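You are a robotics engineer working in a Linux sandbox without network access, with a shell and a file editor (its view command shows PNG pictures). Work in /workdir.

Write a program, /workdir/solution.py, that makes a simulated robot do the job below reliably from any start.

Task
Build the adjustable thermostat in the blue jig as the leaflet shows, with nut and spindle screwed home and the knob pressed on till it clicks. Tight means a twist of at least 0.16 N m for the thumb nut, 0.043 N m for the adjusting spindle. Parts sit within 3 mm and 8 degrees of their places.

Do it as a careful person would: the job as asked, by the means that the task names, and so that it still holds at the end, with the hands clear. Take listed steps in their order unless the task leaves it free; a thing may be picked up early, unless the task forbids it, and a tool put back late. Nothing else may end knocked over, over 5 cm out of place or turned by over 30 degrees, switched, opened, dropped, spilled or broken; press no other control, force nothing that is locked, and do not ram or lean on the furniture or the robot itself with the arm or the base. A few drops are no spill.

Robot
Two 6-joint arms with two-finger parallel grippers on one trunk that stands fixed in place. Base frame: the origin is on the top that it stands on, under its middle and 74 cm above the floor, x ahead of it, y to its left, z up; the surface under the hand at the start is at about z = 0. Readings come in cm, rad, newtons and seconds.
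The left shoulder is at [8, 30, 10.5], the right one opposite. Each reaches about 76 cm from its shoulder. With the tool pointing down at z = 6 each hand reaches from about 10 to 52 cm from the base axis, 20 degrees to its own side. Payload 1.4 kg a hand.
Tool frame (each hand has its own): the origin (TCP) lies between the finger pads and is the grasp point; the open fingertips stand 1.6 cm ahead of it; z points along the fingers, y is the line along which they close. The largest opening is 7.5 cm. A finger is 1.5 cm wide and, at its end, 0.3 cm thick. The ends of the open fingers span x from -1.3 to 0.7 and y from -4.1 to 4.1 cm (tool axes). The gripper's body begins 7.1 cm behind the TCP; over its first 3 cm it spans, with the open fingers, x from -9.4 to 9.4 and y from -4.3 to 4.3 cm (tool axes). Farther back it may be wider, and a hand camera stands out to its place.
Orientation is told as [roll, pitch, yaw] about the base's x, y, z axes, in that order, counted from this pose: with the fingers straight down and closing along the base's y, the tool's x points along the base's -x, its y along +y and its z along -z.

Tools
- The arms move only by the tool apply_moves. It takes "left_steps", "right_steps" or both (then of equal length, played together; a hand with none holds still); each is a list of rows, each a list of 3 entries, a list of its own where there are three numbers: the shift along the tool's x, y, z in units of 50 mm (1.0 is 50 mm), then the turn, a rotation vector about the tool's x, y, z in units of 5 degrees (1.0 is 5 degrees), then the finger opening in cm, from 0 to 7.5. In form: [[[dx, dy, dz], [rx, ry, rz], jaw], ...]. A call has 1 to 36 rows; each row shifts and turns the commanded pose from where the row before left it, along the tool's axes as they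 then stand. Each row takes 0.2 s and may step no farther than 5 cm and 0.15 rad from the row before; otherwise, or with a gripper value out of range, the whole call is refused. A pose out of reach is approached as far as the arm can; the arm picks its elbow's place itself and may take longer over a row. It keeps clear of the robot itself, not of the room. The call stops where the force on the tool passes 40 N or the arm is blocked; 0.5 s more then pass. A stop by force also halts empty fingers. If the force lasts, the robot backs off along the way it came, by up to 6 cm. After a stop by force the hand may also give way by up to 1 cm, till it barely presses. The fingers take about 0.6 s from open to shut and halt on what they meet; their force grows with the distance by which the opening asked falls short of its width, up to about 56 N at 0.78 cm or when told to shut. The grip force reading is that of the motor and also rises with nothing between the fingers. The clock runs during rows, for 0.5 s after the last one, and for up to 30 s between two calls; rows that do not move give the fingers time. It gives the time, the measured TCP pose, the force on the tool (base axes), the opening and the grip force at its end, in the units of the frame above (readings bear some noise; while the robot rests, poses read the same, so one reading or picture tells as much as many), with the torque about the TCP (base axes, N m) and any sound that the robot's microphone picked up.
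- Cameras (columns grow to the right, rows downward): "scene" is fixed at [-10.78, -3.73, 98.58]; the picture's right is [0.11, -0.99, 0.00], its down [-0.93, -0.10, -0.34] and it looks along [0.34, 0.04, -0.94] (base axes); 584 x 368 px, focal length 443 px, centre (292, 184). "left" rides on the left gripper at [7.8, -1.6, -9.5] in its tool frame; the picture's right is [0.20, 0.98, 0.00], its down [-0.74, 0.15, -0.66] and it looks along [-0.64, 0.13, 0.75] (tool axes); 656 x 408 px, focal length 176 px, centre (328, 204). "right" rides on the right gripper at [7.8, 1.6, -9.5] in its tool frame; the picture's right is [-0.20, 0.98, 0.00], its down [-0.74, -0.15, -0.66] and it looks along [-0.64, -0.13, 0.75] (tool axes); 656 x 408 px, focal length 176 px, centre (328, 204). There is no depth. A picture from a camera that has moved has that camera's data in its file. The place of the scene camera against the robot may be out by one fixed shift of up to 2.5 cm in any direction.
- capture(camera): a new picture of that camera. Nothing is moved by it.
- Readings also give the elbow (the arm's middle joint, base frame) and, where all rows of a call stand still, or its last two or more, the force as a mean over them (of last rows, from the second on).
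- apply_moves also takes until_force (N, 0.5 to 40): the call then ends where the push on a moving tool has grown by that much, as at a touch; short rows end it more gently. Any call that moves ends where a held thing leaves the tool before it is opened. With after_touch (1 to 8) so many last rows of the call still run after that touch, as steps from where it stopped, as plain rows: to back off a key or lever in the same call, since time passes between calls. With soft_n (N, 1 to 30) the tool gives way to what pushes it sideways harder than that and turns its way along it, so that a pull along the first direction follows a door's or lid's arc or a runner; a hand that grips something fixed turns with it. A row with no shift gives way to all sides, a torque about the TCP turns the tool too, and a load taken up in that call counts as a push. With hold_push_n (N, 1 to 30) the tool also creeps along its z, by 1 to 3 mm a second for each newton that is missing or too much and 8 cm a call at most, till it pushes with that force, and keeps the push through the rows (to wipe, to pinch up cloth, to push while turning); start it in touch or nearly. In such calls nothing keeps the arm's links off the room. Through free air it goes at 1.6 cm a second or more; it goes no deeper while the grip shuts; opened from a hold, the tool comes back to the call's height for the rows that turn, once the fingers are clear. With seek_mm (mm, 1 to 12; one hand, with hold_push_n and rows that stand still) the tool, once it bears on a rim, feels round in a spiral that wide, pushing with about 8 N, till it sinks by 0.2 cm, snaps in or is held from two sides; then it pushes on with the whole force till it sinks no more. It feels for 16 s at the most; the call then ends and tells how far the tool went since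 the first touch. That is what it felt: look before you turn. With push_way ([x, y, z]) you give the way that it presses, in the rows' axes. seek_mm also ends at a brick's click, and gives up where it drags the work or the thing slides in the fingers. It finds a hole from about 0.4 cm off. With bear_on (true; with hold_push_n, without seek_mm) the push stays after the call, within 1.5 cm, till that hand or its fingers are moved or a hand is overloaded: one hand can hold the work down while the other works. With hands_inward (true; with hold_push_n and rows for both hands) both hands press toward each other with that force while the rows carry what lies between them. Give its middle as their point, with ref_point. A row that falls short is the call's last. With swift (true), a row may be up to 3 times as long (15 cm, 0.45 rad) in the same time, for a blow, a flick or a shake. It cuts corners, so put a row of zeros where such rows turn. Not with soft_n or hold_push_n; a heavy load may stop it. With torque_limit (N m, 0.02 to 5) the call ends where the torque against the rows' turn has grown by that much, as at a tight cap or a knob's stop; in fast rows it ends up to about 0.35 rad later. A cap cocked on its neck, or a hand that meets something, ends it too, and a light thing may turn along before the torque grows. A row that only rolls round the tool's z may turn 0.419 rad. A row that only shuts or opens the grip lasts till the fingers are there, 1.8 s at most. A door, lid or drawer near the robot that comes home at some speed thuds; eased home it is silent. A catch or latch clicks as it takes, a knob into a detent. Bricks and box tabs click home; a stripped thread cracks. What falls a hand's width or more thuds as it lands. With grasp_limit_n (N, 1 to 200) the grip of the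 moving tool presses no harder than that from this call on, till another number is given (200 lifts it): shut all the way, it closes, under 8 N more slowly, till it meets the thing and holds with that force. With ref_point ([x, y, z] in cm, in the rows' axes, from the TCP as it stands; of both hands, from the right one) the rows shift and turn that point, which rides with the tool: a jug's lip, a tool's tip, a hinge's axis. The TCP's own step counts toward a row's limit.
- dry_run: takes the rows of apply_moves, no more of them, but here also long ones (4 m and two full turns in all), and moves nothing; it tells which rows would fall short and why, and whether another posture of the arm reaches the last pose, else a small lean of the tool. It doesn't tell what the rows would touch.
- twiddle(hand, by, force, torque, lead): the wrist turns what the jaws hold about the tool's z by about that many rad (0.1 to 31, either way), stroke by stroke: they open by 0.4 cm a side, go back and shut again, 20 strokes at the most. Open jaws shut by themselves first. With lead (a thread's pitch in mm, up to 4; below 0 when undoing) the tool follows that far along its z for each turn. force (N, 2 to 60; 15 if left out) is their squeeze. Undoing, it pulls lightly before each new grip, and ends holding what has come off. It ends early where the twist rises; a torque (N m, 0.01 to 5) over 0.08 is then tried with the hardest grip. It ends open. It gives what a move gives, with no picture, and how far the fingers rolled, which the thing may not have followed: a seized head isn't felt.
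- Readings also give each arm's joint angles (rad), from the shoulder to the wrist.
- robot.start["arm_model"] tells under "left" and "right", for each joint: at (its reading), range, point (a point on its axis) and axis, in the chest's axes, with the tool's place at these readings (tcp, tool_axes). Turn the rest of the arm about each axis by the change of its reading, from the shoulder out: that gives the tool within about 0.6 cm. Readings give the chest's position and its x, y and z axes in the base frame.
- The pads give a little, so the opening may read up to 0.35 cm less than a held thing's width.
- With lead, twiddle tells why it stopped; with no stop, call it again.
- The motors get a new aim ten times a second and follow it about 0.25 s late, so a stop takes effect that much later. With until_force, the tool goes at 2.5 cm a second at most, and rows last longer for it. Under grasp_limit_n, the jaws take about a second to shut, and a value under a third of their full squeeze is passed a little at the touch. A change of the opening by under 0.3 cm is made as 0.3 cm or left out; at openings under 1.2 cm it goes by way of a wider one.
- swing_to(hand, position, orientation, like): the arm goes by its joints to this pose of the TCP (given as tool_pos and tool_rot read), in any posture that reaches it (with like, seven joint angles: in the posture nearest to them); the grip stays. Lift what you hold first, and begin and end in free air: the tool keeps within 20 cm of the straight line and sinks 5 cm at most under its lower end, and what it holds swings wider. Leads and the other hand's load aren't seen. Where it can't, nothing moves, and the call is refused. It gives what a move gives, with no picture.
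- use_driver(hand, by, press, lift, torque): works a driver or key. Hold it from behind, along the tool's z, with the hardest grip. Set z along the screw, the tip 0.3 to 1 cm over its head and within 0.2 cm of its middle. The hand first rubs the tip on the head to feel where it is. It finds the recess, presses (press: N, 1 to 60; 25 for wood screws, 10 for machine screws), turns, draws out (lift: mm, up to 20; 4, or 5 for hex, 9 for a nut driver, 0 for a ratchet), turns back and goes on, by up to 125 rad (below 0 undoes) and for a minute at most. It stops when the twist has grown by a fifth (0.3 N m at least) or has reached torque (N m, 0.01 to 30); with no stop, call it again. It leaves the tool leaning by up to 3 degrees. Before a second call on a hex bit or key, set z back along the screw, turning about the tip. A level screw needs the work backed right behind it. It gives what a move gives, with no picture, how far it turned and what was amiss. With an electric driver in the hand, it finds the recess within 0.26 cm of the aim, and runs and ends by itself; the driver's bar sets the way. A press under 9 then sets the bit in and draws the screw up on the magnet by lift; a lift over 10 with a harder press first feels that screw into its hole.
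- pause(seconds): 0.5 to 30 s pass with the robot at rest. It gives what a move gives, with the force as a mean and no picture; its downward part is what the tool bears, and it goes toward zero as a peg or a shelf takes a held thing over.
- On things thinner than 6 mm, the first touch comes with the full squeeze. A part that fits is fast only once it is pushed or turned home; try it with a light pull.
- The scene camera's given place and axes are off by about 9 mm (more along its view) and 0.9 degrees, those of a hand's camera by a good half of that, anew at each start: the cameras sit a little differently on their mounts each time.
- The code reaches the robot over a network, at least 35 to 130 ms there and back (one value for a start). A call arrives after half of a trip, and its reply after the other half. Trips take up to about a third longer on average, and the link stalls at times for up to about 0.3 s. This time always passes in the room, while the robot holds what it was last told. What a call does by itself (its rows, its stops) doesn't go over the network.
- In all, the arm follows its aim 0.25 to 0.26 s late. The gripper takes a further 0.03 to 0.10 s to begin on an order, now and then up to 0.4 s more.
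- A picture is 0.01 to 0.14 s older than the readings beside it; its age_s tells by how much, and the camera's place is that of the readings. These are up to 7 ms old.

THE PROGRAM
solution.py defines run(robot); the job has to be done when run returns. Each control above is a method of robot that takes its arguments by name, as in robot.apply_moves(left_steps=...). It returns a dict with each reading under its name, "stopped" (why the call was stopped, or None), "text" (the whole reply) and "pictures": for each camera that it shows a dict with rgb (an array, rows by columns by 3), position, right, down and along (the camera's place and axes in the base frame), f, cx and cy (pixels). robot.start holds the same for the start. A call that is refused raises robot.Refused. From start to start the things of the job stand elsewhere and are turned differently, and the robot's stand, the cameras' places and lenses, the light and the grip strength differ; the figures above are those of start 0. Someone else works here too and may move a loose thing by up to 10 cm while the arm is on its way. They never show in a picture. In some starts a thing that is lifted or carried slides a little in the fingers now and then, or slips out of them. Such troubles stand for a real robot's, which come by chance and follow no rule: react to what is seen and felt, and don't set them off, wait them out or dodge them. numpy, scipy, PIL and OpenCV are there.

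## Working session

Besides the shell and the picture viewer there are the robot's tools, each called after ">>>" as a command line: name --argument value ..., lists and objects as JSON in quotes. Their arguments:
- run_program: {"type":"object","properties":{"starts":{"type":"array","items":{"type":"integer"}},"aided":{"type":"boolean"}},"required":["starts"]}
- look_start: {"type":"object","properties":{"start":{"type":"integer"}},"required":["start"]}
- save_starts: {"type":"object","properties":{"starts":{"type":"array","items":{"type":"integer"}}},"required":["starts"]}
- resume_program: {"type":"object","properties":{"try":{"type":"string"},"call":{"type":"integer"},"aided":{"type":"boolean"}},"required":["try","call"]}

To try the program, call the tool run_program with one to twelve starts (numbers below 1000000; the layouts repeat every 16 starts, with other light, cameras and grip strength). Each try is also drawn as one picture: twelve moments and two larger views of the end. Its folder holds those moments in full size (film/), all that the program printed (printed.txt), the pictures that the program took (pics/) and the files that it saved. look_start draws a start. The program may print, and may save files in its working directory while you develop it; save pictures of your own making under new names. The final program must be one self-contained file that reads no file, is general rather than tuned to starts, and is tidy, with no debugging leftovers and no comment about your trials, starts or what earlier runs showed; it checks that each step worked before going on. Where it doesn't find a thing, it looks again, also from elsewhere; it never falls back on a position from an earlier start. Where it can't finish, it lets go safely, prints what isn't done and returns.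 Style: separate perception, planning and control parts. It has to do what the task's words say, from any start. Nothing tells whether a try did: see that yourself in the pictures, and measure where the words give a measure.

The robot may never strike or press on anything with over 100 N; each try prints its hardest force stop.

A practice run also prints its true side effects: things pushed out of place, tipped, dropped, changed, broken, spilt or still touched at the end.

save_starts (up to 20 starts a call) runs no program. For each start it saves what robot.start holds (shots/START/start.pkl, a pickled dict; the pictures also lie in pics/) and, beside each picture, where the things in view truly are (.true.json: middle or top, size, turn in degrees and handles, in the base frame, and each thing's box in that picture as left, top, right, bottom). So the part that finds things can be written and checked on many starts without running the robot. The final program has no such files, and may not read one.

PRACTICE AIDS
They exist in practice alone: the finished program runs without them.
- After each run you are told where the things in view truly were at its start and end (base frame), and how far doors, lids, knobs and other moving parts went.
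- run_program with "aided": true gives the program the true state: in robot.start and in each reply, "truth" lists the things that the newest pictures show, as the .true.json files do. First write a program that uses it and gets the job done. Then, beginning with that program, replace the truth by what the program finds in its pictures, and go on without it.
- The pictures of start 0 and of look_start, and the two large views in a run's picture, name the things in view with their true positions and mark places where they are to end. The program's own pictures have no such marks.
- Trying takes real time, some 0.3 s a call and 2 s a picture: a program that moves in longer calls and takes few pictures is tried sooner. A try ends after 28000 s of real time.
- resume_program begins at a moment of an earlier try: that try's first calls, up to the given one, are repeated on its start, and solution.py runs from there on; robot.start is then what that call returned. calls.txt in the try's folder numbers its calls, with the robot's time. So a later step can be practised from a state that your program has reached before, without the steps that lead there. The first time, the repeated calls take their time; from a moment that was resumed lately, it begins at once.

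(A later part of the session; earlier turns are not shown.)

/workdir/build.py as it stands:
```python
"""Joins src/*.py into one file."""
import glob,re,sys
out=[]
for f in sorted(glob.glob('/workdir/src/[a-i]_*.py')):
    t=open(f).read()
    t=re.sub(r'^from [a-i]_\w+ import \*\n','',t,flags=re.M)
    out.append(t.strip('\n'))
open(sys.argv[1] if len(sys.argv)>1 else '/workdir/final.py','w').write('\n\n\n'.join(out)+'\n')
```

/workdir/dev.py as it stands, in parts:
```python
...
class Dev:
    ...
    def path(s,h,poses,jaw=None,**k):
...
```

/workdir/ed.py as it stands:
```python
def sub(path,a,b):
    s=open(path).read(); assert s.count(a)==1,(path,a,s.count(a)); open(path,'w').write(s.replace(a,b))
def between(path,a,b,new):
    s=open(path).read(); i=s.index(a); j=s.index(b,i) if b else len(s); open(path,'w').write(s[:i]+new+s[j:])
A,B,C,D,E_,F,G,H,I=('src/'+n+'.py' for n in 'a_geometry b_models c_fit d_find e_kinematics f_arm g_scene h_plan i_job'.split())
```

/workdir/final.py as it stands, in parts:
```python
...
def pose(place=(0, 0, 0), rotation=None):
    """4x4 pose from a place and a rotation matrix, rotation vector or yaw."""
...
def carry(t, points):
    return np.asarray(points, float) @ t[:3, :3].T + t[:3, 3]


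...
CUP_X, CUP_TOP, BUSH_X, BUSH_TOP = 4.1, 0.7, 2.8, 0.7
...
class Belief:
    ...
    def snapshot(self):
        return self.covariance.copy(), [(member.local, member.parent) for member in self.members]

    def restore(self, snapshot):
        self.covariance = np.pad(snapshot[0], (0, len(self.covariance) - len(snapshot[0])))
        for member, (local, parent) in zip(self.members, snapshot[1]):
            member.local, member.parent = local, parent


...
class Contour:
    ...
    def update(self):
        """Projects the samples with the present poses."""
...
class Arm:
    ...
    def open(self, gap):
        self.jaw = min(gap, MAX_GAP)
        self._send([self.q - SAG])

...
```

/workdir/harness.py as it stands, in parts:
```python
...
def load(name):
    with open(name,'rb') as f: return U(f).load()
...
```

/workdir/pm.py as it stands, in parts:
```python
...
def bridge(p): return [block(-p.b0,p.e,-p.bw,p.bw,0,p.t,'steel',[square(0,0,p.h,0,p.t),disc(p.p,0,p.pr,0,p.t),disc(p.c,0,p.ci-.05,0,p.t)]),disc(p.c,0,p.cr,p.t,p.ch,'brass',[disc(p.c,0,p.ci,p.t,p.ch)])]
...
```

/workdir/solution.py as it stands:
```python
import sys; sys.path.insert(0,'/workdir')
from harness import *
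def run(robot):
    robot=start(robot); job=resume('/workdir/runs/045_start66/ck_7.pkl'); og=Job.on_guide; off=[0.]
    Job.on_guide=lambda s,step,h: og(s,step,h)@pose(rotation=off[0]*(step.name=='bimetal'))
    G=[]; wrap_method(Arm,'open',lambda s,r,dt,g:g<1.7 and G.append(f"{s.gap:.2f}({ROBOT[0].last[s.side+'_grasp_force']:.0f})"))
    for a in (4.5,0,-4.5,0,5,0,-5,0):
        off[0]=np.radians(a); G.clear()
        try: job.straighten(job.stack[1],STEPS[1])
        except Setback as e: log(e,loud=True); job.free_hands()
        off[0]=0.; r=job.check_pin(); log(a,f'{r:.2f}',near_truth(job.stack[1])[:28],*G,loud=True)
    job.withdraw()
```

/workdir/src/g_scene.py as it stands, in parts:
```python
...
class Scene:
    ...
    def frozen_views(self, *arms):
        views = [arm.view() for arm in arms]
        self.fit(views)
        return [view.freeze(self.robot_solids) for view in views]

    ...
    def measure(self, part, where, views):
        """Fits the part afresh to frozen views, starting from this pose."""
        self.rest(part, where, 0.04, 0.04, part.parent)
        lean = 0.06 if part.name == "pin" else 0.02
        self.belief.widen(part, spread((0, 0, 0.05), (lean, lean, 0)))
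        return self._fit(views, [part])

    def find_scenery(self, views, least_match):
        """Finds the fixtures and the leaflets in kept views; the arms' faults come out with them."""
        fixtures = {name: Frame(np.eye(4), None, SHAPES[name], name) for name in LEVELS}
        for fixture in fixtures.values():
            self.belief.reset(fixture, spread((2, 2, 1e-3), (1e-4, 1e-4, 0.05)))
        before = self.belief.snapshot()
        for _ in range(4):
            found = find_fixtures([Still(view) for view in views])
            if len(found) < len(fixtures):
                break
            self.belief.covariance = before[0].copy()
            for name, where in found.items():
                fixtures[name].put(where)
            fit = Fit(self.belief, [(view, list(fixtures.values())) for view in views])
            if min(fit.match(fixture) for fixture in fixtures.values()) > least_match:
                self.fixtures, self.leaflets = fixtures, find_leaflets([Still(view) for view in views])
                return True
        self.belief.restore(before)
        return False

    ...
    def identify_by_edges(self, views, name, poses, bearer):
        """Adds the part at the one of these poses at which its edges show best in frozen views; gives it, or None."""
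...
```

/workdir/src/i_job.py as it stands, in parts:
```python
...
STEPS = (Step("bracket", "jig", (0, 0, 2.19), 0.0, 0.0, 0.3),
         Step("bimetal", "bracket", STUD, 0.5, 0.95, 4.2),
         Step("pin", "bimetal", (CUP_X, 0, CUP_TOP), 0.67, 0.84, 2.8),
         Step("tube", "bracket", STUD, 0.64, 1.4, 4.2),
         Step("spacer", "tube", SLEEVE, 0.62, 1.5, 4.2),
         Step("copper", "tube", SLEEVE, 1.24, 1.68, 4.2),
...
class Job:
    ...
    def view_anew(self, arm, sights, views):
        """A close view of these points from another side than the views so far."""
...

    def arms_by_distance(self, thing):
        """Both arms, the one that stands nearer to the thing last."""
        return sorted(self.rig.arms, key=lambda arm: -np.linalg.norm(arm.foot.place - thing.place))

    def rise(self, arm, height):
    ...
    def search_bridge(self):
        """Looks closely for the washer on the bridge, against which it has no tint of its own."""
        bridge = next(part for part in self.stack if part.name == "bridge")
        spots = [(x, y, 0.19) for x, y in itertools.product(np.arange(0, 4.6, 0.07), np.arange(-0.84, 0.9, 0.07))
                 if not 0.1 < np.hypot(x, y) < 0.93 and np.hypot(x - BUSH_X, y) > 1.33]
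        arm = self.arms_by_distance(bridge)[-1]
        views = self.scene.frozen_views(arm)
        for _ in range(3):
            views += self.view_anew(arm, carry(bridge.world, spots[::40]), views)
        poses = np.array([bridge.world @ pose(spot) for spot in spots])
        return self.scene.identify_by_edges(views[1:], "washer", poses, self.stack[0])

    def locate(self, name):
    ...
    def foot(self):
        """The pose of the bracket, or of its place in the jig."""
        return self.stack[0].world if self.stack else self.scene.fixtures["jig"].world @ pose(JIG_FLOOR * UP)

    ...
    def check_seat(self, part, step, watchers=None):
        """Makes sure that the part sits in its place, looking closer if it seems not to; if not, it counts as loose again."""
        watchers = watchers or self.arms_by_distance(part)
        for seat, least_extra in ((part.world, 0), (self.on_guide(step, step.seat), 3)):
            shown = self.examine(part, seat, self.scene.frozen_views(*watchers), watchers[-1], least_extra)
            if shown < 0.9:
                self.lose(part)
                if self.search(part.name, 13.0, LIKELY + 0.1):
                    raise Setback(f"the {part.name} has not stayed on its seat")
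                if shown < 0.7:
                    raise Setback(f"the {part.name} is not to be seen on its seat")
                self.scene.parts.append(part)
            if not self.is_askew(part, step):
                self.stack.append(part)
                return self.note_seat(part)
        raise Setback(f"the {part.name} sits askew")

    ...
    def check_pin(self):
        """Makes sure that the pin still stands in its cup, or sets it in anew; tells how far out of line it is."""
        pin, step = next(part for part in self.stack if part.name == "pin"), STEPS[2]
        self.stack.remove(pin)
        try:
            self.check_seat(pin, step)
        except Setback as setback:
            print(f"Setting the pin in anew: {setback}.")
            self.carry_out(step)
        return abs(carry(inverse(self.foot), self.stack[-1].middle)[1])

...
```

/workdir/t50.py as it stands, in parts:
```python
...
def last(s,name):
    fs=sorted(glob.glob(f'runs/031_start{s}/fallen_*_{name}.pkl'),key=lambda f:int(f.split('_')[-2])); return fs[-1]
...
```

```bash
cd /workdir && cat > e_tmp.py <<'EOF'
from ed import *
sub(G,'''    def find_scenery(self, views, least_match):''','''    def find_swing(self, strip, views):
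        """Fits a strip that may have swung about its hole to frozen views."""
        before = self.belief.snapshot()

        def evidence(angle):
            self.belief.restore(before)
            return self.measure(strip, strip.world @ pose(rotation=angle), views).evidence(strip)
        evidence(max(np.arange(-8, 9) * 0.035, key=evidence))

    def find_scenery(self, views, least_match):''')
sub(I,'''        arm = self.arms_by_distance(bridge)[-1]
        views = self.scene.frozen_views(arm)
        for _ in range(3):
            views += self.view_anew(arm, carry(bridge.world, spots[::40]), views)
        poses = np.array([bridge.world @ pose(spot) for spot in spots])
        return self.scene.identify_by_edges(views[1:], "washer", poses, self.stack[0])
''','''        poses = np.array([bridge.world @ pose(spot) for spot in spots])
        return self.scene.identify_by_edges(self.views_around(poses[::40, :3, 3], 3), "washer", poses, self.stack[0])
''')
sub(I,'''    def arms_by_distance(self, thing):
        """Both arms, the one that stands nearer to the thing last."""
        return sorted(self.rig.arms, key=lambda arm: -np.linalg.norm(arm.foot.place - thing.place))
''','''    def views_around(self, sights, count):
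        """So many close views of these points, from different sides."""
        arm = self.arms_by_distance(sights.mean(0))[-1]
        views = self.scene.frozen_views(arm)
        for _ in range(count):
            views += self.view_anew(arm, sights, views)
        return views[1:]

    def arms_by_distance(self, place):
        """Both arms, the one that stands nearer to the place last."""
        return sorted(self.rig.arms, key=lambda arm: -np.linalg.norm(arm.foot.place - place))
''')
sub(I,'watchers = watchers or self.arms_by_distance(part)','watchers = watchers or self.arms_by_distance(part.place)')
sub(I,'''        pin, step = next(part for part in self.stack if part.name == "pin"), STEPS[2]
        self.stack.remove(pin)
''','''        strip, pin, step = self.stack[1], next(part for part in self.stack if part.name == "pin"), STEPS[2]
        sights = carry(strip.world, list(itertools.product((CUP_X - 1.5, CUP_X + 0.5), (-0.6, 0.6), (0, 1))))
        self.scene.find_swing(strip, self.views_around(sights, 2))
        self.stack.remove(pin)
''')
EOF
./py e_tmp.py; grep -n "arms_by_distance" src/*.py harness.py; python3 build.py /tmp/s.py && python3 lint.py /tmp/s.py; sed -i 's/for a in (4.5,0,-4.5,0,5,0,-5,0)/for a in (-4.5,0,3.5,0,-5,0)/' solution.py
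```

```text
src/i_job.py:113:        arm = self.arms_by_distance(sights.mean(0))[-1]
src/i_job.py:119:    def arms_by_distance(self, place):
src/i_job.py:521:        watchers = watchers or self.arms_by_distance(part.place)
once: ['run']
undefined: ['reason', 'refusal', 'setback']
long lines 0 130
1538 def open(self, gap):
1655 trial = self._fit(views, [part], only=[part])
1656 if trial.evidence(part) > need and trial.match(part, faint=True) > 0.66:
1657 best, need, fit = self.belief.snapshot(), trial.evidence(part), trial
2583 print(f"Trying again to thread the {step.name} on: {setback}.")
2745 print(f"Setting the pin in anew: {setback}.")
2757 print(f"The bimetal was not straightened: {setback}.")
2786 print(f"Trying again to {what}: {setback}.")
2819 print(f"All parts are fitted, but not in place any more: {shifted}." if shifted else "The thermostat is built.")
2821 print(f"Stopped, as {reason}. Not done: {', '.join(step.name for step in steps)}.")
no such member: ['COARSE', 'INNER', 'JOINTS', 'SIDES', '__dict__']
```

>>> resume_program --try "045_start66" --call 1776 --aided true

```text
start 66: the program ran to its end; ended at 1462 s after 344 calls; force stops 0; side effects: none; picture: runs/047_start66/film.png
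truly, at the start (base frame, cm): thermostat bracket middle [12.1, 0.4, 2.1], turned 0.0 degrees; bimetal strip middle [20.4, 25.8, 1.8], turned -90.0 degrees; ceramic push pin middle [37.1, 17.5, 0.7], turned -155.0 degrees; square ceramic tube middle [23.5, 16.0, 1.0], turned -2.0 degrees; ceramic spacer middle [20.5, -9.6, 2.7], turned -90.0 degrees; copper contact blade middle [25.0, 25.7, 1.6], turned -85.0 degrees; ceramic spacer middle [20.5, -14.0, 2.7], turned -90.0 degrees; brass contact blade middle [30.4, 25.8, 1.4], turned -93.0 degrees; ceramic spacer middle [28.2, -14.1, 1.9], turned -73.0 degrees; steel bridge middle [34.5, 25.4, 1.8], turned -92.0 degrees; red stop ring middle [25.3, -18.4, 2.6], turned -90.0 degrees; thumb nut middle [28.9, -24.8, 0.6], turned -112.0 degrees; adjusting spindle middle [37.2, -16.3, 0.9], turned 143.0 degrees; black knob middle [31.4, 4.2, 0.9], turned -24.0 degrees; stiff-lead thermostat middle [32.6, -36.2, 4.7], turned -84.0 degrees; stiff-lead thermostat middle [32.6, -42.3, 4.7], turned -103.0 degrees
truly, at the end (base frame, cm): thermostat bracket middle [22.5, 6.0, 4.0], turned -90.0 degrees; bimetal strip middle [22.5, 6.3, 2.8], turned -89.0 degrees; ceramic push pin middle [22.6, 4.1, 3.2], turned -18.0 degrees; square ceramic tube middle [22.5, 8.1, 3.6], turned -90.0 degrees; ceramic spacer middle [22.5, 8.1, 2.9], turned 150.0 degrees; copper contact blade middle [22.5, 7.9, 3.4], turned -88.0 degrees; ceramic spacer middle [20.5, -14.0, 2.7], turned -90.0 degrees; brass contact blade middle [30.4, 25.8, 1.4], turned -93.0 degrees; ceramic spacer middle [22.5, 8.1, 3.6], turned -17.0 degrees; steel bridge middle [34.5, 25.4, 1.8], turned -92.0 degrees; washer middle [24.2, -10.8, 1.7], turned -98.0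 degrees; red stop ring middle [25.3, -18.4, 2.6], turned -90.0 degrees; thumb nut middle [28.9, -24.8, 0.6], turned -112.0 degrees; adjusting spindle middle [37.2, -16.3, 0.9], turned 143.0 degrees; black knob middle [31.4, 4.2, 0.9], turned -24.0 degrees; thermostat leaflet middle [53.8, 11.9, 13.3], turned -96.0 degrees
[1782 8s] there is no room for the hand
[1804 33s] -4.50 0.09 T[22.5, 6.2, 2.8] -89/0 z[2.
[1877 99s] 0 0.00 T[22.5, 6.3, 2.8] -90/0 z[2. 1.77(0) 1.04(15) 1.04(15) 1.04(16) 1.46(0)
[1936 157s] 3.50 0.21 T[22.4, 6.3, 2.8] -94/0 z[2. 1.74(0) 0.81(1) 0.81(1) 0.81(1) 1.40(0)
[2015 221s] 0 0.04 T[22.5, 6.3, 2.8] -91/0 z[2. 1.61(0) 1.09(0) 0.99(0) 1.01(0) 1.40(0)
[2018 227s] there is no room for the hand
[2038 251s] -5 0.03 T[22.5, 6.3, 2.8] -91/0 z[2.
[2112 314s] 0 0.07 T[22.5, 6.3, 2.8] -89/0 z[2. 1.74(0) 0.75(4) 0.75(5) 0.75(5) 1.35(0)
```

```bash
cd /workdir && python3 build.py solution.py && python3 lint.py solution.py | tail -1 && cp solution.py old/solution_048.py && cp -r src old/src_0200 && wc solution.py
```

```text
no such member: ['COARSE', 'INNER', 'JOINTS', 'SIDES', '__dict__']
  2822  17452 149784 solution.py
```

>>> run_program --starts '[73,74,75,76,77,78,79,80,81,82]'

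```text
start 73: the program ran to its end; ended at 2934 s after 3957 calls; force stops 0; side effects: none; picture: runs/048_start73/film.png
truly, at the start (base frame, cm): thermostat bracket middle [1.9, 10.0, 2.1], turned 148.0 degrees; bimetal strip middle [19.4, 35.8, 1.8], turned -83.0 degrees; square ceramic tube middle [38.7, -11.7, 1.0], turned -129.0 degrees; ceramic spacer middle [20.5, 0.4, 2.7], turned -90.0 degrees; copper contact blade middle [25.2, 34.9, 1.6], turned -93.0 degrees; ceramic spacer middle [22.9, -3.6, 1.9], turned -97.0 degrees; brass contact blade middle [28.8, 36.0, 1.4], turned -88.0 degrees; ceramic spacer middle [20.6, -8.5, 2.7], turned -95.0 degrees; steel bridge middle [34.5, 36.5, 1.8], turned -84.0 degrees; red stop ring middle [25.3, -8.4, 2.6], turned -90.0 degrees; thumb nut middle [31.2, -18.3, 0.6], turned 124.0 degrees; adjusting spindle middle [37.0, 6.5, 0.9], turned -153.0 degrees; black knob middle [9.3, 0.3, 0.9], turned -96.0 degrees; thermostat leaflet middle [52.1, 24.6, 13.3], turned -88.0 degrees; stiff-lead thermostat middle [32.6, -32.3, 4.7], turned -103.0 degrees; stiff-lead thermostat middle [32.6, -26.2, 4.7], turned -84.0 degrees
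truly, at the end (base frame, cm): thermostat bracket middle [22.5, 16.0, 4.0], turned -90.0 degrees; bimetal strip middle [22.5, 16.2, 2.8], turned -89.0 degrees; ceramic spacer middle [22.5, 18.0, 4.3], turned -54.0 degrees; copper contact blade middle [22.5, 17.8, 3.3], turned -90.0 degrees; ceramic spacer middle [22.5, 18.0, 3.6], turned -159.0 degrees; brass contact blade middle [22.4, 17.4, 3.8], turned -90.0 degrees; ceramic spacer middle [22.5, 18.0, 2.8], turned -21.0 degrees; steel bridge middle [22.5, 15.6, 5.0], turned -90.0 degrees; red stop ring middle [22.5, 15.3, 7.6], turned -59.0 degrees; thumb nut middle [22.5, 18.1, 5.6], turned -157.0 degrees; adjusting spindle middle [22.5, 15.3, 6.6], turned -156.0 degrees; black knob middle [22.4, 15.3, 8.7], turned -81.0 degrees; thermostat leaflet middle [52.1, 24.6, 13.3], turned -88.0 degrees; stiff-lead thermostat middle [32.6, -32.3, 4.7], turned -103.0 degrees; stiff-lead thermostat middle [32.6, -26.2, 4.7], turned -84.0 degrees; stiff-lead thermostat middle [26.4, -32.4, 4.7], turned -97.0 degrees
The thermostat is built.

start 74: the program ran to its end; ended at 2504 s after 3488 calls; force stops 0; side effects: none; picture: runs/048_start74/film.png
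truly, at the start (base frame, cm): thermostat bracket middle [19.0, -8.1, 2.1], turned 37.0 degrees; bimetal strip middle [25.4, 20.8, 1.8], turned -90.0 degrees; ceramic push pin middle [32.1, 8.8, 0.7], turned 169.0 degrees; square ceramic tube middle [45.7, -11.3, 1.0], turned 134.0 degrees; ceramic spacer middle [25.5, -14.6, 2.7], turned -90.0 degrees; copper contact blade middle [28.8, 20.9, 1.6], turned -91.0 degrees; ceramic spacer middle [35.0, -19.3, 1.9], turned -84.0 degrees; brass contact blade middle [33.5, 21.1, 1.4], turned -94.0 degrees; ceramic spacer middle [25.5, -19.0, 2.7], turned -89.0 degrees; steel bridge middle [38.3, 21.5, 1.8], turned -99.0 degrees; washer middle [31.4, -15.5, 1.7], turned -96.0 degrees; red stop ring middle [30.3, -23.4, 2.6], turned -90.0 degrees; thumb nut middle [35.4, 12.8, 0.6], turned 50.0 degrees; adjusting spindle middle [46.5, 5.2, 0.9], turned -80.0 degrees; black knob middle [36.0, -7.5, 0.9], turned 116.0 degrees; stiff-lead thermostat middle [37.6, -41.2, 4.7], turned -84.0 degrees
truly, at the end (base frame, cm): thermostat bracket middle [27.5, 1.0, 4.0], turned -90.0 degrees; bimetal strip middle [27.5, 1.2, 2.8], turned -90.0 degrees; ceramic spacer middle [27.5, 3.1, 3.6], turned -44.0 degrees; copper contact blade middle [27.4, 2.8, 3.3], turned -90.0 degrees; ceramic spacer middle [27.4, 3.0, 2.8], turned -98.0 degrees; brass contact blade middle [27.5, 2.4, 3.8], turned -89.0 degrees; ceramic spacer middle [27.5, 3.0, 4.3], turned -150.0 degrees; steel bridge middle [27.4, 0.6, 5.0], turned -90.0 degrees; red stop ring middle [27.5, 0.3, 7.6], turned 50.0 degrees; thumb nut middle [27.5, 3.1, 5.6], turned -104.0 degrees; adjusting spindle middle [27.4, 0.3, 6.6], turned -163.0 degrees; black knob middle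 [27.4, 0.3, 8.7], turned 145.0 degrees; stiff-lead thermostat middle [31.4, -41.1, 4.7], turned -77.0 degrees; stiff-lead thermostat middle [37.6, -47.3, 4.7], turned -103.0 degrees; thermostat leaflet middle [61.0, -7.8, 13.3], turned -96.0 degrees; stiff-lead thermostat middle [31.4, -47.4, 4.7], turned -97.0 degrees
Trying again to fit the washer: the right arm was stopped: stopped in row 2 (right hand): the held thing left the tool; the commanded pose is now the measured one.
The thermostat is built.

start 75: the program ran to its end; ended at 2228 s after 3289 calls; force stops 0; side effects: none; picture: runs/048_start75/film.png
truly, at the start (base frame, cm): thermostat bracket middle [35.7, -8.3, 2.1], turned 36.0 degrees; bimetal strip middle [24.2, 15.9, 1.8], turned -89.0 degrees; square ceramic tube middle [30.7, -15.9, 1.0], turned -103.0 degrees; ceramic spacer middle [35.2, -21.9, 1.9], turned -56.0 degrees; copper contact blade middle [29.0, 16.3, 1.6], turned -86.0 degrees; ceramic spacer middle [25.5, -24.0, 2.7], turned -90.0 degrees; brass contact blade middle [34.1, 16.2, 1.4], turned -93.0 degrees; ceramic spacer middle [25.5, -28.4, 2.7], turned -90.0 degrees; steel bridge middle [38.6, 16.0, 1.8], turned -90.0 degrees; washer middle [28.9, -21.7, 1.7], turned -96.0 degrees; red stop ring middle [30.3, -28.4, 2.6], turned -90.0 degrees; thumb nut middle [41.1, -23.1, 0.6], turned -102.0 degrees; adjusting spindle middle [42.1, 3.2, 0.9], turned 46.0 degrees; black knob middle [34.8, -1.1, 0.9], turned -49.0 degrees; stiff-lead thermostat middle [37.6, -46.2, 4.7], turned -84.0 degrees; stiff-lead thermostat middle [31.4, -46.1, 4.7], turned -77.0 degrees
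truly, at the end (base frame, cm): thermostat bracket middle [27.5, -4.0, 4.0], turned -90.0 degrees; bimetal strip middle [27.5, -3.8, 2.8], turned -90.0 degrees; ceramic spacer middle [27.5, -1.9, 3.6], turned 53.0 degrees; copper contact blade middle [27.5, -2.2, 3.3], turned -91.0 degrees; ceramic spacer middle [27.5, -2.0, 4.3], turned -125.0 degrees; brass contact blade middle [27.6, -2.6, 3.8], turned -90.0 degrees; ceramic spacer middle [27.5, -1.9, 2.8], turned -6.0 degrees; steel bridge middle [27.5, -4.4, 5.0], turned -90.0 degrees; red stop ring middle [27.5, -4.7, 7.6], turned -145.0 degrees; thumb nut middle [27.5, -1.9, 5.6], turned 167.0 degrees; adjusting spindle middle [27.5, -4.7, 6.6], turned -59.0 degrees; black knob middle [27.5, -4.7, 8.7], turned -66.0 degrees; stiff-lead thermostat middle [37.6, -46.2, 4.7], turned -84.0 degrees; stiff-lead thermostat middle [31.4, -46.1, 4.7], turned -77.0 degrees; stiff-lead thermostat middle [37.6, -52.3, 4.7], turned -103.0 degrees; stiff-lead thermostat middle [25.2, -46.0, 4.7], turned -94.0 degrees
The thermostat is built.

start 76: the program ran to its end; ended at 2528 s after 3870 calls; force stops 0; side effects: none; picture: runs/048_start76/film.png
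truly, at the start (base frame, cm): thermostat bracket middle [13.9, 14.2, 2.1], turned -22.0 degrees; bimetal strip middle [19.2, 24.1, 1.7], turned -88.0 degrees; square ceramic tube middle [40.4, 15.5, 1.0], turned -71.0 degrees; ceramic spacer middle [24.3, -13.5, 1.9], turned -86.0 degrees; copper contact blade middle [22.9, 26.5, 1.6], turned -86.0 degrees; ceramic spacer middle [20.5, -14.0, 2.7], turned -90.0 degrees; brass contact blade middle [29.2, 25.8, 1.4], turned -90.0 degrees; ceramic spacer middle [31.3, -13.9, 1.9], turned -63.0 degrees; steel bridge middle [32.9, 26.4, 1.8], turned -87.0 degrees; red stop ring middle [25.3, -18.4, 2.6], turned -90.0 degrees; thumb nut middle [35.3, -2.1, 0.6], turned 121.0 degrees; adjusting spindle middle [13.9, -5.5, 0.9], turned 155.0 degrees; black knob middle [33.5, -25.1, 0.9], turned -126.0 degrees; stiff-lead thermostat middle [32.6, -36.2, 4.7], turned -84.0 degrees; stiff-lead thermostat middle [32.6, -42.3, 4.7], turned -103.0 degrees; stiff-lead thermostat middle [26.4, -36.1, 4.7], turned -77.0 degrees
truly, at the end (base frame, cm): thermostat bracket middle [22.5, 6.0, 4.0], turned -91.0 degrees; bimetal strip middle [22.5, 6.2, 2.8], turned -91.0 degrees; ceramic spacer middle [22.4, 8.1, 2.8], turned 44.0 degrees; copper contact blade middle [22.5, 7.9, 3.3], turned -92.0 degrees; ceramic spacer middle [22.5, 8.1, 3.6], turned 43.0 degrees; brass contact blade middle [22.5, 7.3, 3.8], turned -90.0 degrees; ceramic spacer middle [22.5, 8.0, 4.3], turned 73.0 degrees; steel bridge middle [22.5, 5.6, 5.0], turned -91.0 degrees; washer middle [22.5, 8.1, 4.9], turned 24.0 degrees; red stop ring middle [22.5, 5.3, 7.6], turned -160.0 degrees; thumb nut middle [22.5, 8.1, 5.6], turned -48.0 degrees; adjusting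 spindle middle [22.5, 5.3, 6.6], turned -137.0 degrees; black knob middle [22.5, 5.3, 8.7], turned -82.0 degrees; stiff-lead thermostat middle [32.6, -36.2, 4.7], turned -84.0 degrees; stiff-lead thermostat middle [32.6, -42.3, 4.7], turned -103.0 degrees; stiff-lead thermostat middle [26.4, -36.1, 4.7], turned -77.0 degrees
Trying again to fit the spacer: the spacer is not where it was.
The thermostat is built.

start 77: the program ran to its end; ended at 2571 s after 3625 calls; force stops 0; side effects: none; picture: runs/048_start77/film.png
truly, at the start (base frame, cm): thermostat bracket middle [10.0, -4.6, 2.1], turned -2.0 degrees; bimetal strip middle [20.4, 25.8, 1.8], turned -90.0 degrees; ceramic push pin middle [34.7, 11.5, 0.7], turned -55.0 degrees; square ceramic tube middle [37.3, -21.4, 1.0], turned -70.0 degrees; ceramic spacer middle [30.4, -12.6, 1.9], turned -93.0 degrees; copper contact blade middle [25.5, 26.0, 1.6], turned -90.0 degrees; ceramic spacer middle [25.2, -13.1, 1.9], turned -89.0 degrees; brass contact blade middle [29.2, 26.5, 1.4], turned -94.0 degrees; ceramic spacer middle [20.5, -18.4, 2.7], turned -90.0 degrees; steel bridge middle [33.6, 26.0, 1.8], turned -90.0 degrees; washer middle [25.3, -9.6, 2.5], turned -90.0 degrees; red stop ring middle [25.3, -18.4, 2.6], turned -90.0 degrees; thumb nut middle [32.5, -28.0, 0.6], turned -27.0 degrees; adjusting spindle middle [16.1, 8.4, 0.9], turned 73.0 degrees; black knob middle [9.1, -13.4, 0.9], turned 29.0 degrees; stiff-lead thermostat middle [32.6, -36.2, 4.7], turned -84.0 degrees
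truly, at the end (base frame, cm): thermostat bracket middle [22.5, 6.0, 4.0], turned -90.0 degrees; bimetal strip middle [22.5, 6.3, 2.8], turned -89.0 degrees; ceramic spacer middle [22.4, 8.0, 4.3], turned -154.0 degrees; copper contact blade middle [22.5, 7.8, 3.3], turned -90.0 degrees; ceramic spacer middle [22.4, 8.1, 3.6], turned 166.0 degrees; brass contact blade middle [22.4, 7.3, 3.8], turned -90.0 degrees; ceramic spacer middle [22.5, 8.1, 2.8], turned -71.0 degrees; steel bridge middle [22.5, 5.6, 5.0], turned -90.0 degrees; red stop ring middle [22.5, 5.3, 7.6], turned -165.0 degrees; thumb nut middle [22.5, 8.1, 5.6], turned -138.0 degrees; adjusting spindle middle [22.5, 5.3, 6.6], turned -37.0 degrees; black knob middle [22.5, 5.3, 8.7], turned -34.0 degrees; stiff-lead thermostat middle [32.6, -36.2, 4.7], turned -84.0 degrees; stiff-lead thermostat middle [26.4, -36.1, 4.7], turned -77.0 degrees; stiff-lead thermostat middle [26.4, -42.4, 4.7], turned -97.0 degrees; stiff-lead thermostat middle [20.2, -36.0, 4.7], turned -94.0 degrees
The thermostat is built.

start 78: the program ran to its end; ended at 2582 s after 3632 calls; force stops 0; side effects: none; picture: runs/048_start78/film.png
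truly, at the start (base frame, cm): thermostat bracket middle [39.3, -5.3, 2.1], turned 77.0 degrees; bimetal strip middle [24.3, 20.3, 1.8], turned -91.0 degrees; ceramic push pin middle [27.2, -35.7, 0.7], turned 1.0 degrees; square ceramic tube middle [18.7, -6.8, 1.0], turned 30.0 degrees; ceramic spacer middle [25.5, -14.6, 2.7], turned -90.0 degrees; copper contact blade middle [29.7, 20.6, 1.6], turned -89.0 degrees; ceramic spacer middle [35.3, -21.4, 1.9], turned -100.0 degrees; brass contact blade middle [33.7, 21.1, 1.4], turned -93.0 degrees; ceramic spacer middle [31.1, -18.5, 1.9], turned -89.0 degrees; steel bridge middle [38.0, 21.3, 1.8], turned -96.0 degrees; washer middle [36.1, -15.4, 1.7], turned -107.0 degrees; red stop ring middle [30.3, -23.4, 2.6], turned -90.0 degrees; thumb nut middle [17.1, -14.2, 0.6], turned 88.0 degrees; adjusting spindle middle [41.7, -20.1, 0.9], turned 5.0 degrees; black knob middle [32.4, 3.0, 0.9], turned -165.0 degrees; stiff-lead thermostat middle [37.6, -41.2, 4.7], turned -84.0 degrees
truly, at the end (base frame, cm): thermostat bracket middle [27.5, 1.0, 4.0], turned -90.0 degrees; bimetal strip middle [27.5, 1.2, 2.8], turned -89.0 degrees; ceramic push pin middle [27.6, -1.1, 3.2], turned 9.0 degrees; ceramic spacer middle [27.6, 3.1, 2.8], turned -2.0 degrees; copper contact blade middle [27.6, 2.8, 3.3], turned -90.0 degrees; ceramic spacer middle [27.6, 3.1, 3.6], turned -111.0 degrees; brass contact blade middle [27.5, 2.3, 3.8], turned -89.0 degrees; ceramic spacer middle [27.5, 3.1, 4.3], turned 46.0 degrees; steel bridge middle [27.5, 0.6, 5.0], turned -91.0 degrees; red stop ring middle [27.5, 0.3, 7.6], turned 97.0 degrees; thumb nut middle [27.5, 3.1, 5.6], turned 22.0 degrees; adjusting spindle middle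 [27.5, 0.3, 6.6], turned -59.0 degrees; black knob middle [27.5, 0.3, 8.7], turned 179.0 degrees; stiff-lead thermostat middle [37.6, -41.2, 4.7], turned -84.0 degrees; stiff-lead thermostat middle [31.4, -41.1, 4.7], turned -77.0 degrees; stiff-lead thermostat middle [25.2, -41.0, 4.7], turned -94.0 degrees
The thermostat is built.

start 79: the program ran to its end; ended at 2905 s after 3756 calls; force stops 0; side effects: none; picture: runs/048_start79/film.png
truly, at the start (base frame, cm): thermostat bracket middle [9.0, -14.8, 2.1], turned -143.0 degrees; bimetal strip middle [20.4, 10.8, 1.8], turned -90.0 degrees; ceramic push pin middle [39.3, -20.6, 0.7], turned -150.0 degrees; ceramic spacer middle [25.4, -28.1, 1.9], turned -96.0 degrees; copper contact blade middle [26.5, 10.2, 1.6], turned -84.0 degrees; ceramic spacer middle [31.0, -31.6, 1.9], turned -122.0 degrees; brass contact blade middle [30.2, 11.5, 1.4], turned -89.0 degrees; ceramic spacer middle [20.5, -33.4, 2.7], turned -90.0 degrees; steel bridge middle [33.6, 11.0, 1.8], turned -90.0 degrees; red stop ring middle [25.3, -33.4, 2.6], turned -90.0 degrees; thumb nut middle [26.2, -42.2, 0.6], turned -170.0 degrees; adjusting spindle middle [13.0, -39.8, 0.9], turned 65.0 degrees; black knob middle [41.5, -14.9, 0.9], turned -77.0 degrees; thermostat leaflet middle [55.5, -9.4, 13.3], turned -87.0 degrees; stiff-lead thermostat middle [32.6, -51.2, 4.7], turned -84.0 degrees; stiff-lead thermostat middle [26.4, -51.1, 4.7], turned -77.0 degrees
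truly, at the end (base frame, cm): thermostat bracket middle [22.5, -9.0, 4.0], turned -90.0 degrees; bimetal strip middle [22.5, -8.8, 2.8], turned -89.0 degrees; ceramic spacer middle [22.4, -7.1, 3.6], turned -50.0 degrees; copper contact blade middle [22.4, -7.2, 3.3], turned -90.0 degrees; ceramic spacer middle [22.5, -7.0, 2.8], turned -25.0 degrees; brass contact blade middle [22.4, -7.7, 3.8], turned -92.0 degrees; ceramic spacer middle [22.4, -7.0, 4.3], turned -27.0 degrees; steel bridge middle [22.4, -9.5, 5.0], turned -90.0 degrees; red stop ring middle [22.4, -9.8, 7.6], turned -148.0 degrees; thumb nut middle [22.5, -6.9, 5.6], turned -159.0 degrees; adjusting spindle middle [22.4, -9.8, 6.6], turned 178.0 degrees; black knob middle [22.4, -9.7, 8.7], turned -121.0 degrees; thermostat leaflet middle [55.5, -9.4, 13.3], turned -87.0 degrees; stiff-lead thermostat middle [32.6, -57.3, 4.7], turned -103.0 degrees; stiff-lead thermostat middle [20.2, -51.0, 4.7], turned -94.0 degrees; stiff-lead thermostat middle [26.4, -57.4, 4.7], turned -97.0 degrees
The thermostat is built.

start 80: the program ran to its end; ended at 2596 s after 4168 calls; force stops 0; side effects: none; picture: runs/048_start80/film.png
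truly, at the start (base frame, cm): thermostat bracket middle [39.5, 21.9, 2.1], turned 18.0 degrees; bimetal strip middle [25.4, 30.6, 1.8], turned -95.0 degrees; ceramic push pin middle [41.7, 2.5, 0.7], turned 40.0 degrees; square ceramic tube middle [16.6, -17.5, 1.0], turned -41.0 degrees; copper contact blade middle [30.6, 30.4, 1.6], turned -86.0 degrees; ceramic spacer middle [25.5, -8.9, 2.7], turned -93.0 degrees; brass contact blade middle [35.0, 31.1, 1.4], turned -91.0 degrees; ceramic spacer middle [25.5, -13.4, 2.7], turned -90.0 degrees; steel bridge middle [39.8, 31.7, 1.8], turned -88.0 degrees; washer middle [34.1, -5.9, 1.7], turned -85.0 degrees; red stop ring middle [30.3, -13.4, 2.6], turned -90.0 degrees; thumb nut middle [30.7, 19.0, 0.6], turned -135.0 degrees; adjusting spindle middle [37.9, 6.4, 0.9], turned 70.0 degrees; black knob middle [15.3, -11.0, 0.9], turned -88.0 degrees; stiff-lead thermostat middle [37.6, -31.2, 4.7], turned -84.0 degrees; stiff-lead thermostat middle [37.6, -37.3, 4.7], turned -103.0 degrees
truly, at the end (base frame, cm): thermostat bracket middle [27.5, 11.0, 4.0], turned -90.0 degrees; bimetal strip middle [27.5, 11.3, 2.8], turned -90.0 degrees; ceramic spacer middle [27.5, 13.0, 3.6], turned 48.0 degrees; copper contact blade middle [27.5, 12.8, 3.3], turned -91.0 degrees; ceramic spacer middle [27.5, 13.0, 4.3], turned -170.0 degrees; brass contact blade middle [27.5, 12.3, 3.8], turned -89.0 degrees; ceramic spacer middle [27.5, 13.1, 2.8], turned 90.0 degrees; steel bridge middle [27.5, 10.6, 5.0], turned -91.0 degrees; red stop ring middle [27.4, 10.3, 7.6], turned 58.0 degrees; thumb nut middle [27.5, 13.1, 5.6], turned -92.0 degrees; adjusting spindle middle [27.5, 10.3, 6.6], turned -43.0 degrees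; black knob middle [27.5, 10.4, 8.7], turned -61.0 degrees; thermostat leaflet middle [57.0, 19.5, 13.3], turned -93.0 degrees; stiff-lead thermostat middle [37.6, -31.2, 4.7], turned -84.0 degrees; stiff-lead thermostat middle [37.6, -37.3, 4.7], turned -103.0 degrees; stiff-lead thermostat middle [31.4, -31.1, 4.7], turned -77.0 degrees
Trying again to fit the bimetal: the left arm was stopped: stopped in row 6 (left hand): the held thing left the tool; the commanded pose is now the measured one.
The thermostat is built.

start 81: the program ran to its end; ended at 2516 s after 3801 calls; force stops 0; side effects: none; picture: runs/048_start81/film.png
truly, at the start (base frame, cm): thermostat bracket middle [16.3, 1.2, 2.1], turned -23.0 degrees; bimetal strip middle [26.1, 21.0, 1.8], turned -90.0 degrees; ceramic push pin middle [37.7, -7.9, 0.7], turned 139.0 degrees; square ceramic tube middle [35.8, 18.3, 1.5], turned 12.0 degrees; ceramic spacer middle [30.4, -18.6, 1.9], turned -62.0 degrees; copper contact blade middle [30.9, 22.1, 1.6], turned -90.0 degrees; ceramic spacer middle [25.5, -19.0, 2.7], turned -90.0 degrees; brass contact blade middle [34.2, 20.8, 1.4], turned -90.0 degrees; ceramic spacer middle [25.5, -23.4, 2.7], turned -90.0 degrees; steel bridge middle [38.6, 21.0, 1.8], turned -90.0 degrees; washer middle [35.6, -16.9, 1.7], turned -106.0 degrees; red stop ring middle [30.3, -23.4, 2.6], turned -90.0 degrees; thumb nut middle [43.2, 4.9, 0.6], turned 73.0 degrees; adjusting spindle middle [32.9, -32.9, 0.9], turned 58.0 degrees; black knob middle [42.4, -31.6, 0.9], turned 43.0 degrees; stiff-lead thermostat middle [37.6, -41.2, 4.7], turned -84.0 degrees
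truly, at the end (base frame, cm): thermostat bracket middle [27.5, 1.0, 4.0], turned -90.0 degrees; bimetal strip middle [27.6, 1.2, 2.8], turned -89.0 degrees; ceramic spacer middle [27.5, 3.0, 4.3], turned 56.0 degrees; copper contact blade middle [27.6, 2.8, 3.3], turned -89.0 degrees; ceramic spacer middle [27.6, 3.0, 3.6], turned -26.0 degrees; brass contact blade middle [27.5, 2.4, 3.8], turned -91.0 degrees; ceramic spacer middle [27.6, 3.0, 2.8], turned 2.0 degrees; steel bridge middle [27.5, 0.6, 5.0], turned -90.0 degrees; red stop ring middle [27.5, 0.3, 7.6], turned -161.0 degrees; thumb nut middle [27.5, 3.1, 5.6], turned 31.0 degrees; adjusting spindle middle [27.5, 0.3, 6.6], turned 178.0 degrees; black knob middle [27.5, 0.3, 8.7], turned 102.0 degrees; stiff-lead thermostat middle [37.6, -41.2, 4.7], turned -84.0 degrees; stiff-lead thermostat middle [31.4, -41.1, 4.7], turned -77.0 degrees; stiff-lead thermostat middle [25.2, -41.0, 4.7], turned -94.0 degrees; thermostat leaflet middle [62.5, -3.9, 13.3], turned -90.0 degrees
Trying again to fit the brass: the brass has slid too far up between the fingers.
The thermostat is built.

start 82: the program ran to its end; ended at 2557 s after 3474 calls; force stops 0; side effects: none; picture: runs/048_start82/film.png
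truly, at the start (base frame, cm): thermostat bracket middle [12.1, 0.4, 2.1], turned 0.0 degrees; bimetal strip middle [20.4, 25.8, 1.8], turned -90.0 degrees; ceramic push pin middle [37.1, 17.5, 0.7], turned -155.0 degrees; square ceramic tube middle [23.5, 16.0, 1.0], turned -2.0 degrees; ceramic spacer middle [20.5, -9.6, 2.7], turned -90.0 degrees; copper contact blade middle [25.0, 25.7, 1.6], turned -85.0 degrees; ceramic spacer middle [20.5, -14.0, 2.7], turned -90.0 degrees; brass contact blade middle [30.4, 25.8, 1.4], turned -93.0 degrees; ceramic spacer middle [28.2, -14.1, 1.9], turned -73.0 degrees; steel bridge middle [34.5, 25.4, 1.8], turned -92.0 degrees; washer middle [24.2, -10.8, 1.7], turned -98.0 degrees; red stop ring middle [25.3, -18.4, 2.6], turned -90.0 degrees; thumb nut middle [28.9, -24.8, 0.6], turned -112.0 degrees; adjusting spindle middle [37.2, -16.3, 0.9], turned 143.0 degrees; black knob middle [31.4, 4.2, 0.9], turned -24.0 degrees; stiff-lead thermostat middle [32.6, -36.2, 4.7], turned -84.0 degrees
truly, at the end (base frame, cm): thermostat bracket middle [22.5, 6.0, 4.0], turned -90.0 degrees; bimetal strip middle [22.5, 6.2, 2.8], turned -90.0 degrees; ceramic spacer middle [22.4, 8.1, 3.6], turned -149.0 degrees; copper contact blade middle [22.5, 7.9, 3.3], turned -90.0 degrees; ceramic spacer middle [22.4, 8.1, 4.3], turned 60.0 degrees; brass contact blade middle [22.4, 7.4, 3.8], turned -89.0 degrees; ceramic spacer middle [22.4, 8.1, 2.8], turned 57.0 degrees; steel bridge middle [22.5, 5.6, 5.0], turned -90.0 degrees; red stop ring middle [22.4, 5.3, 7.6], turned 56.0 degrees; thumb nut middle [22.5, 8.1, 5.6], turned -89.0 degrees; adjusting spindle middle [22.5, 5.3, 6.6], turned -136.0 degrees; black knob middle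 [22.5, 5.4, 8.7], turned -39.0 degrees; thermostat leaflet middle [53.8, 11.9, 13.3], turned -96.0 degrees; stiff-lead thermostat middle [32.6, -42.3, 4.7], turned -103.0 degrees; stiff-lead thermostat middle [26.4, -42.4, 4.7], turned -97.0 degrees; stiff-lead thermostat middle [20.2, -42.5, 4.7], turned -78.0 degrees
The thermostat is built.
```

```bash
cd /workdir && ls runs/048_start73 | head; ls runs/048_start73/film; ls runs/048_start73/pics | wc -l; ls runs/048_start73/pics | tail -5; tail -5 runs/048_start73/calls.txt | cut -c1-300; df -h /workdir | tail -1
```

```text
calls.txt
film
film.png
pics
printed.txt
solution.py
00_0s.png
01_72s.png
02_135s.png
03_283s.png
04_461s.png
05_778s.png
06_957s.png
07_1307s.png
08_1613s.png
09_2206s.png
10_2574s.png
11_2934s.png
1038
987_right.png
993_left.json
993_left.png
994_right.json
994_right.png
3953 2926.9 s apply_moves
3954 2927.8 s swing_to
3955 2928.0 s dry_run
3956 2932.9 s apply_moves
3957 2933.8 s swing_to
/dev/vda        252G   20G   63G  24% /
```

View /workdir/runs/048_start74/film.png

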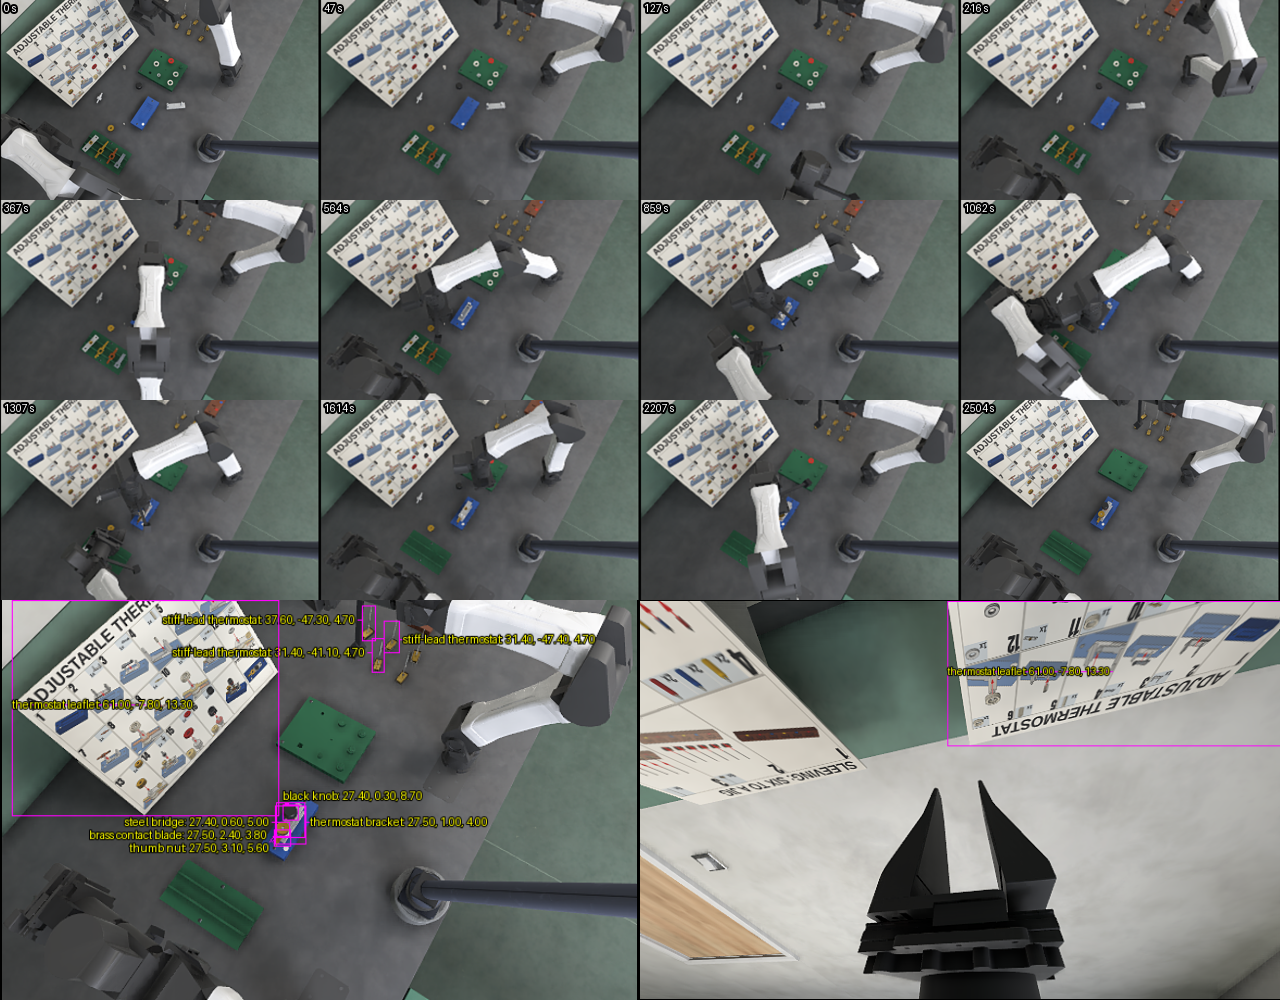

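```bash
cd /workdir && cat > endviews.py <<'EOF'
import sys,glob,json,re,os,numpy as np,cv2
JIG={9:(22.5,16),10:(27.5,1),11:(27.5,-4),12:(22.5,6),13:(22.5,6),14:(27.5,1),15:(22.5,-9),0:(27.5,11),1:(27.5,1),2:(22.5,6)}
JIG.update(eval(os.environ.get('JIG','{}')))
tiles=[]
for d in sys.argv[2:]:
    s=int(d.split('start')[1]); X,Y=JIG[s%16]; P=np.array([X,Y-0.3,4.4])
    fs=sorted(glob.glob(d+'/pics/*.json'),key=lambda f:int(os.path.basename(f).split('_')[0]))[-75:]
    c=[]
    for k,f in enumerate(fs):
        j=json.load(open(f)); v=np.array(j['position'])-P; r=np.linalg.norm(v)
        l=np.array([j['right'],j['down'],j['along']])@-v
        if l[2]<3: continue
        px=l[:2]/l[2]*j['f']+[j['cx'],j['cy']]
        if not(60<px[0]<596 and 50<px[1]<358): continue
        c.append((abs(v[0])/r*2-r/25-v[2]/r+k/300,f,px,l[2],j,len(fs)-k))
    _,f,px,z,j,back=max(c,key=lambda x:x[0])
    im=cv2.imread(f[:-5]+'.png'); R=np.array([j['right'],j['down'],j['along']])
    a=P-np.array(j['position']); r=np.linalg.norm(a); a/=r; x=np.cross(a,[0,0,1]); x/=np.linalg.norm(x); y=np.cross(a,x)
    W,H=480,380; F=r*42
    K=np.array([[j['f'],0,j['cx']],[0,j['f'],j['cy']],[0,0,1]]); K2=np.array([[F,0,W/2],[0,F,H/2+30],[0,0,1]])
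    M=K@R@np.array([x,y,a]).T@np.linalg.inv(K2)
    t=cv2.warpPerspective(im,M,(W,H),flags=cv2.WARP_INVERSE_MAP|cv2.INTER_CUBIC)
    cv2.putText(t,f'{s} -{back}',(4,18),0,.6,(0,255,255),1); tiles.append(t)
while len(tiles)%4: tiles.append(tiles[0]*0)
cv2.imwrite(sys.argv[1],np.vstack([np.hstack(tiles[i:i+4]) for i in range(0,len(tiles),4)]))
EOF
./py endviews.py /tmp/ends048.png runs/048_start*
```

```text
(no output)
```

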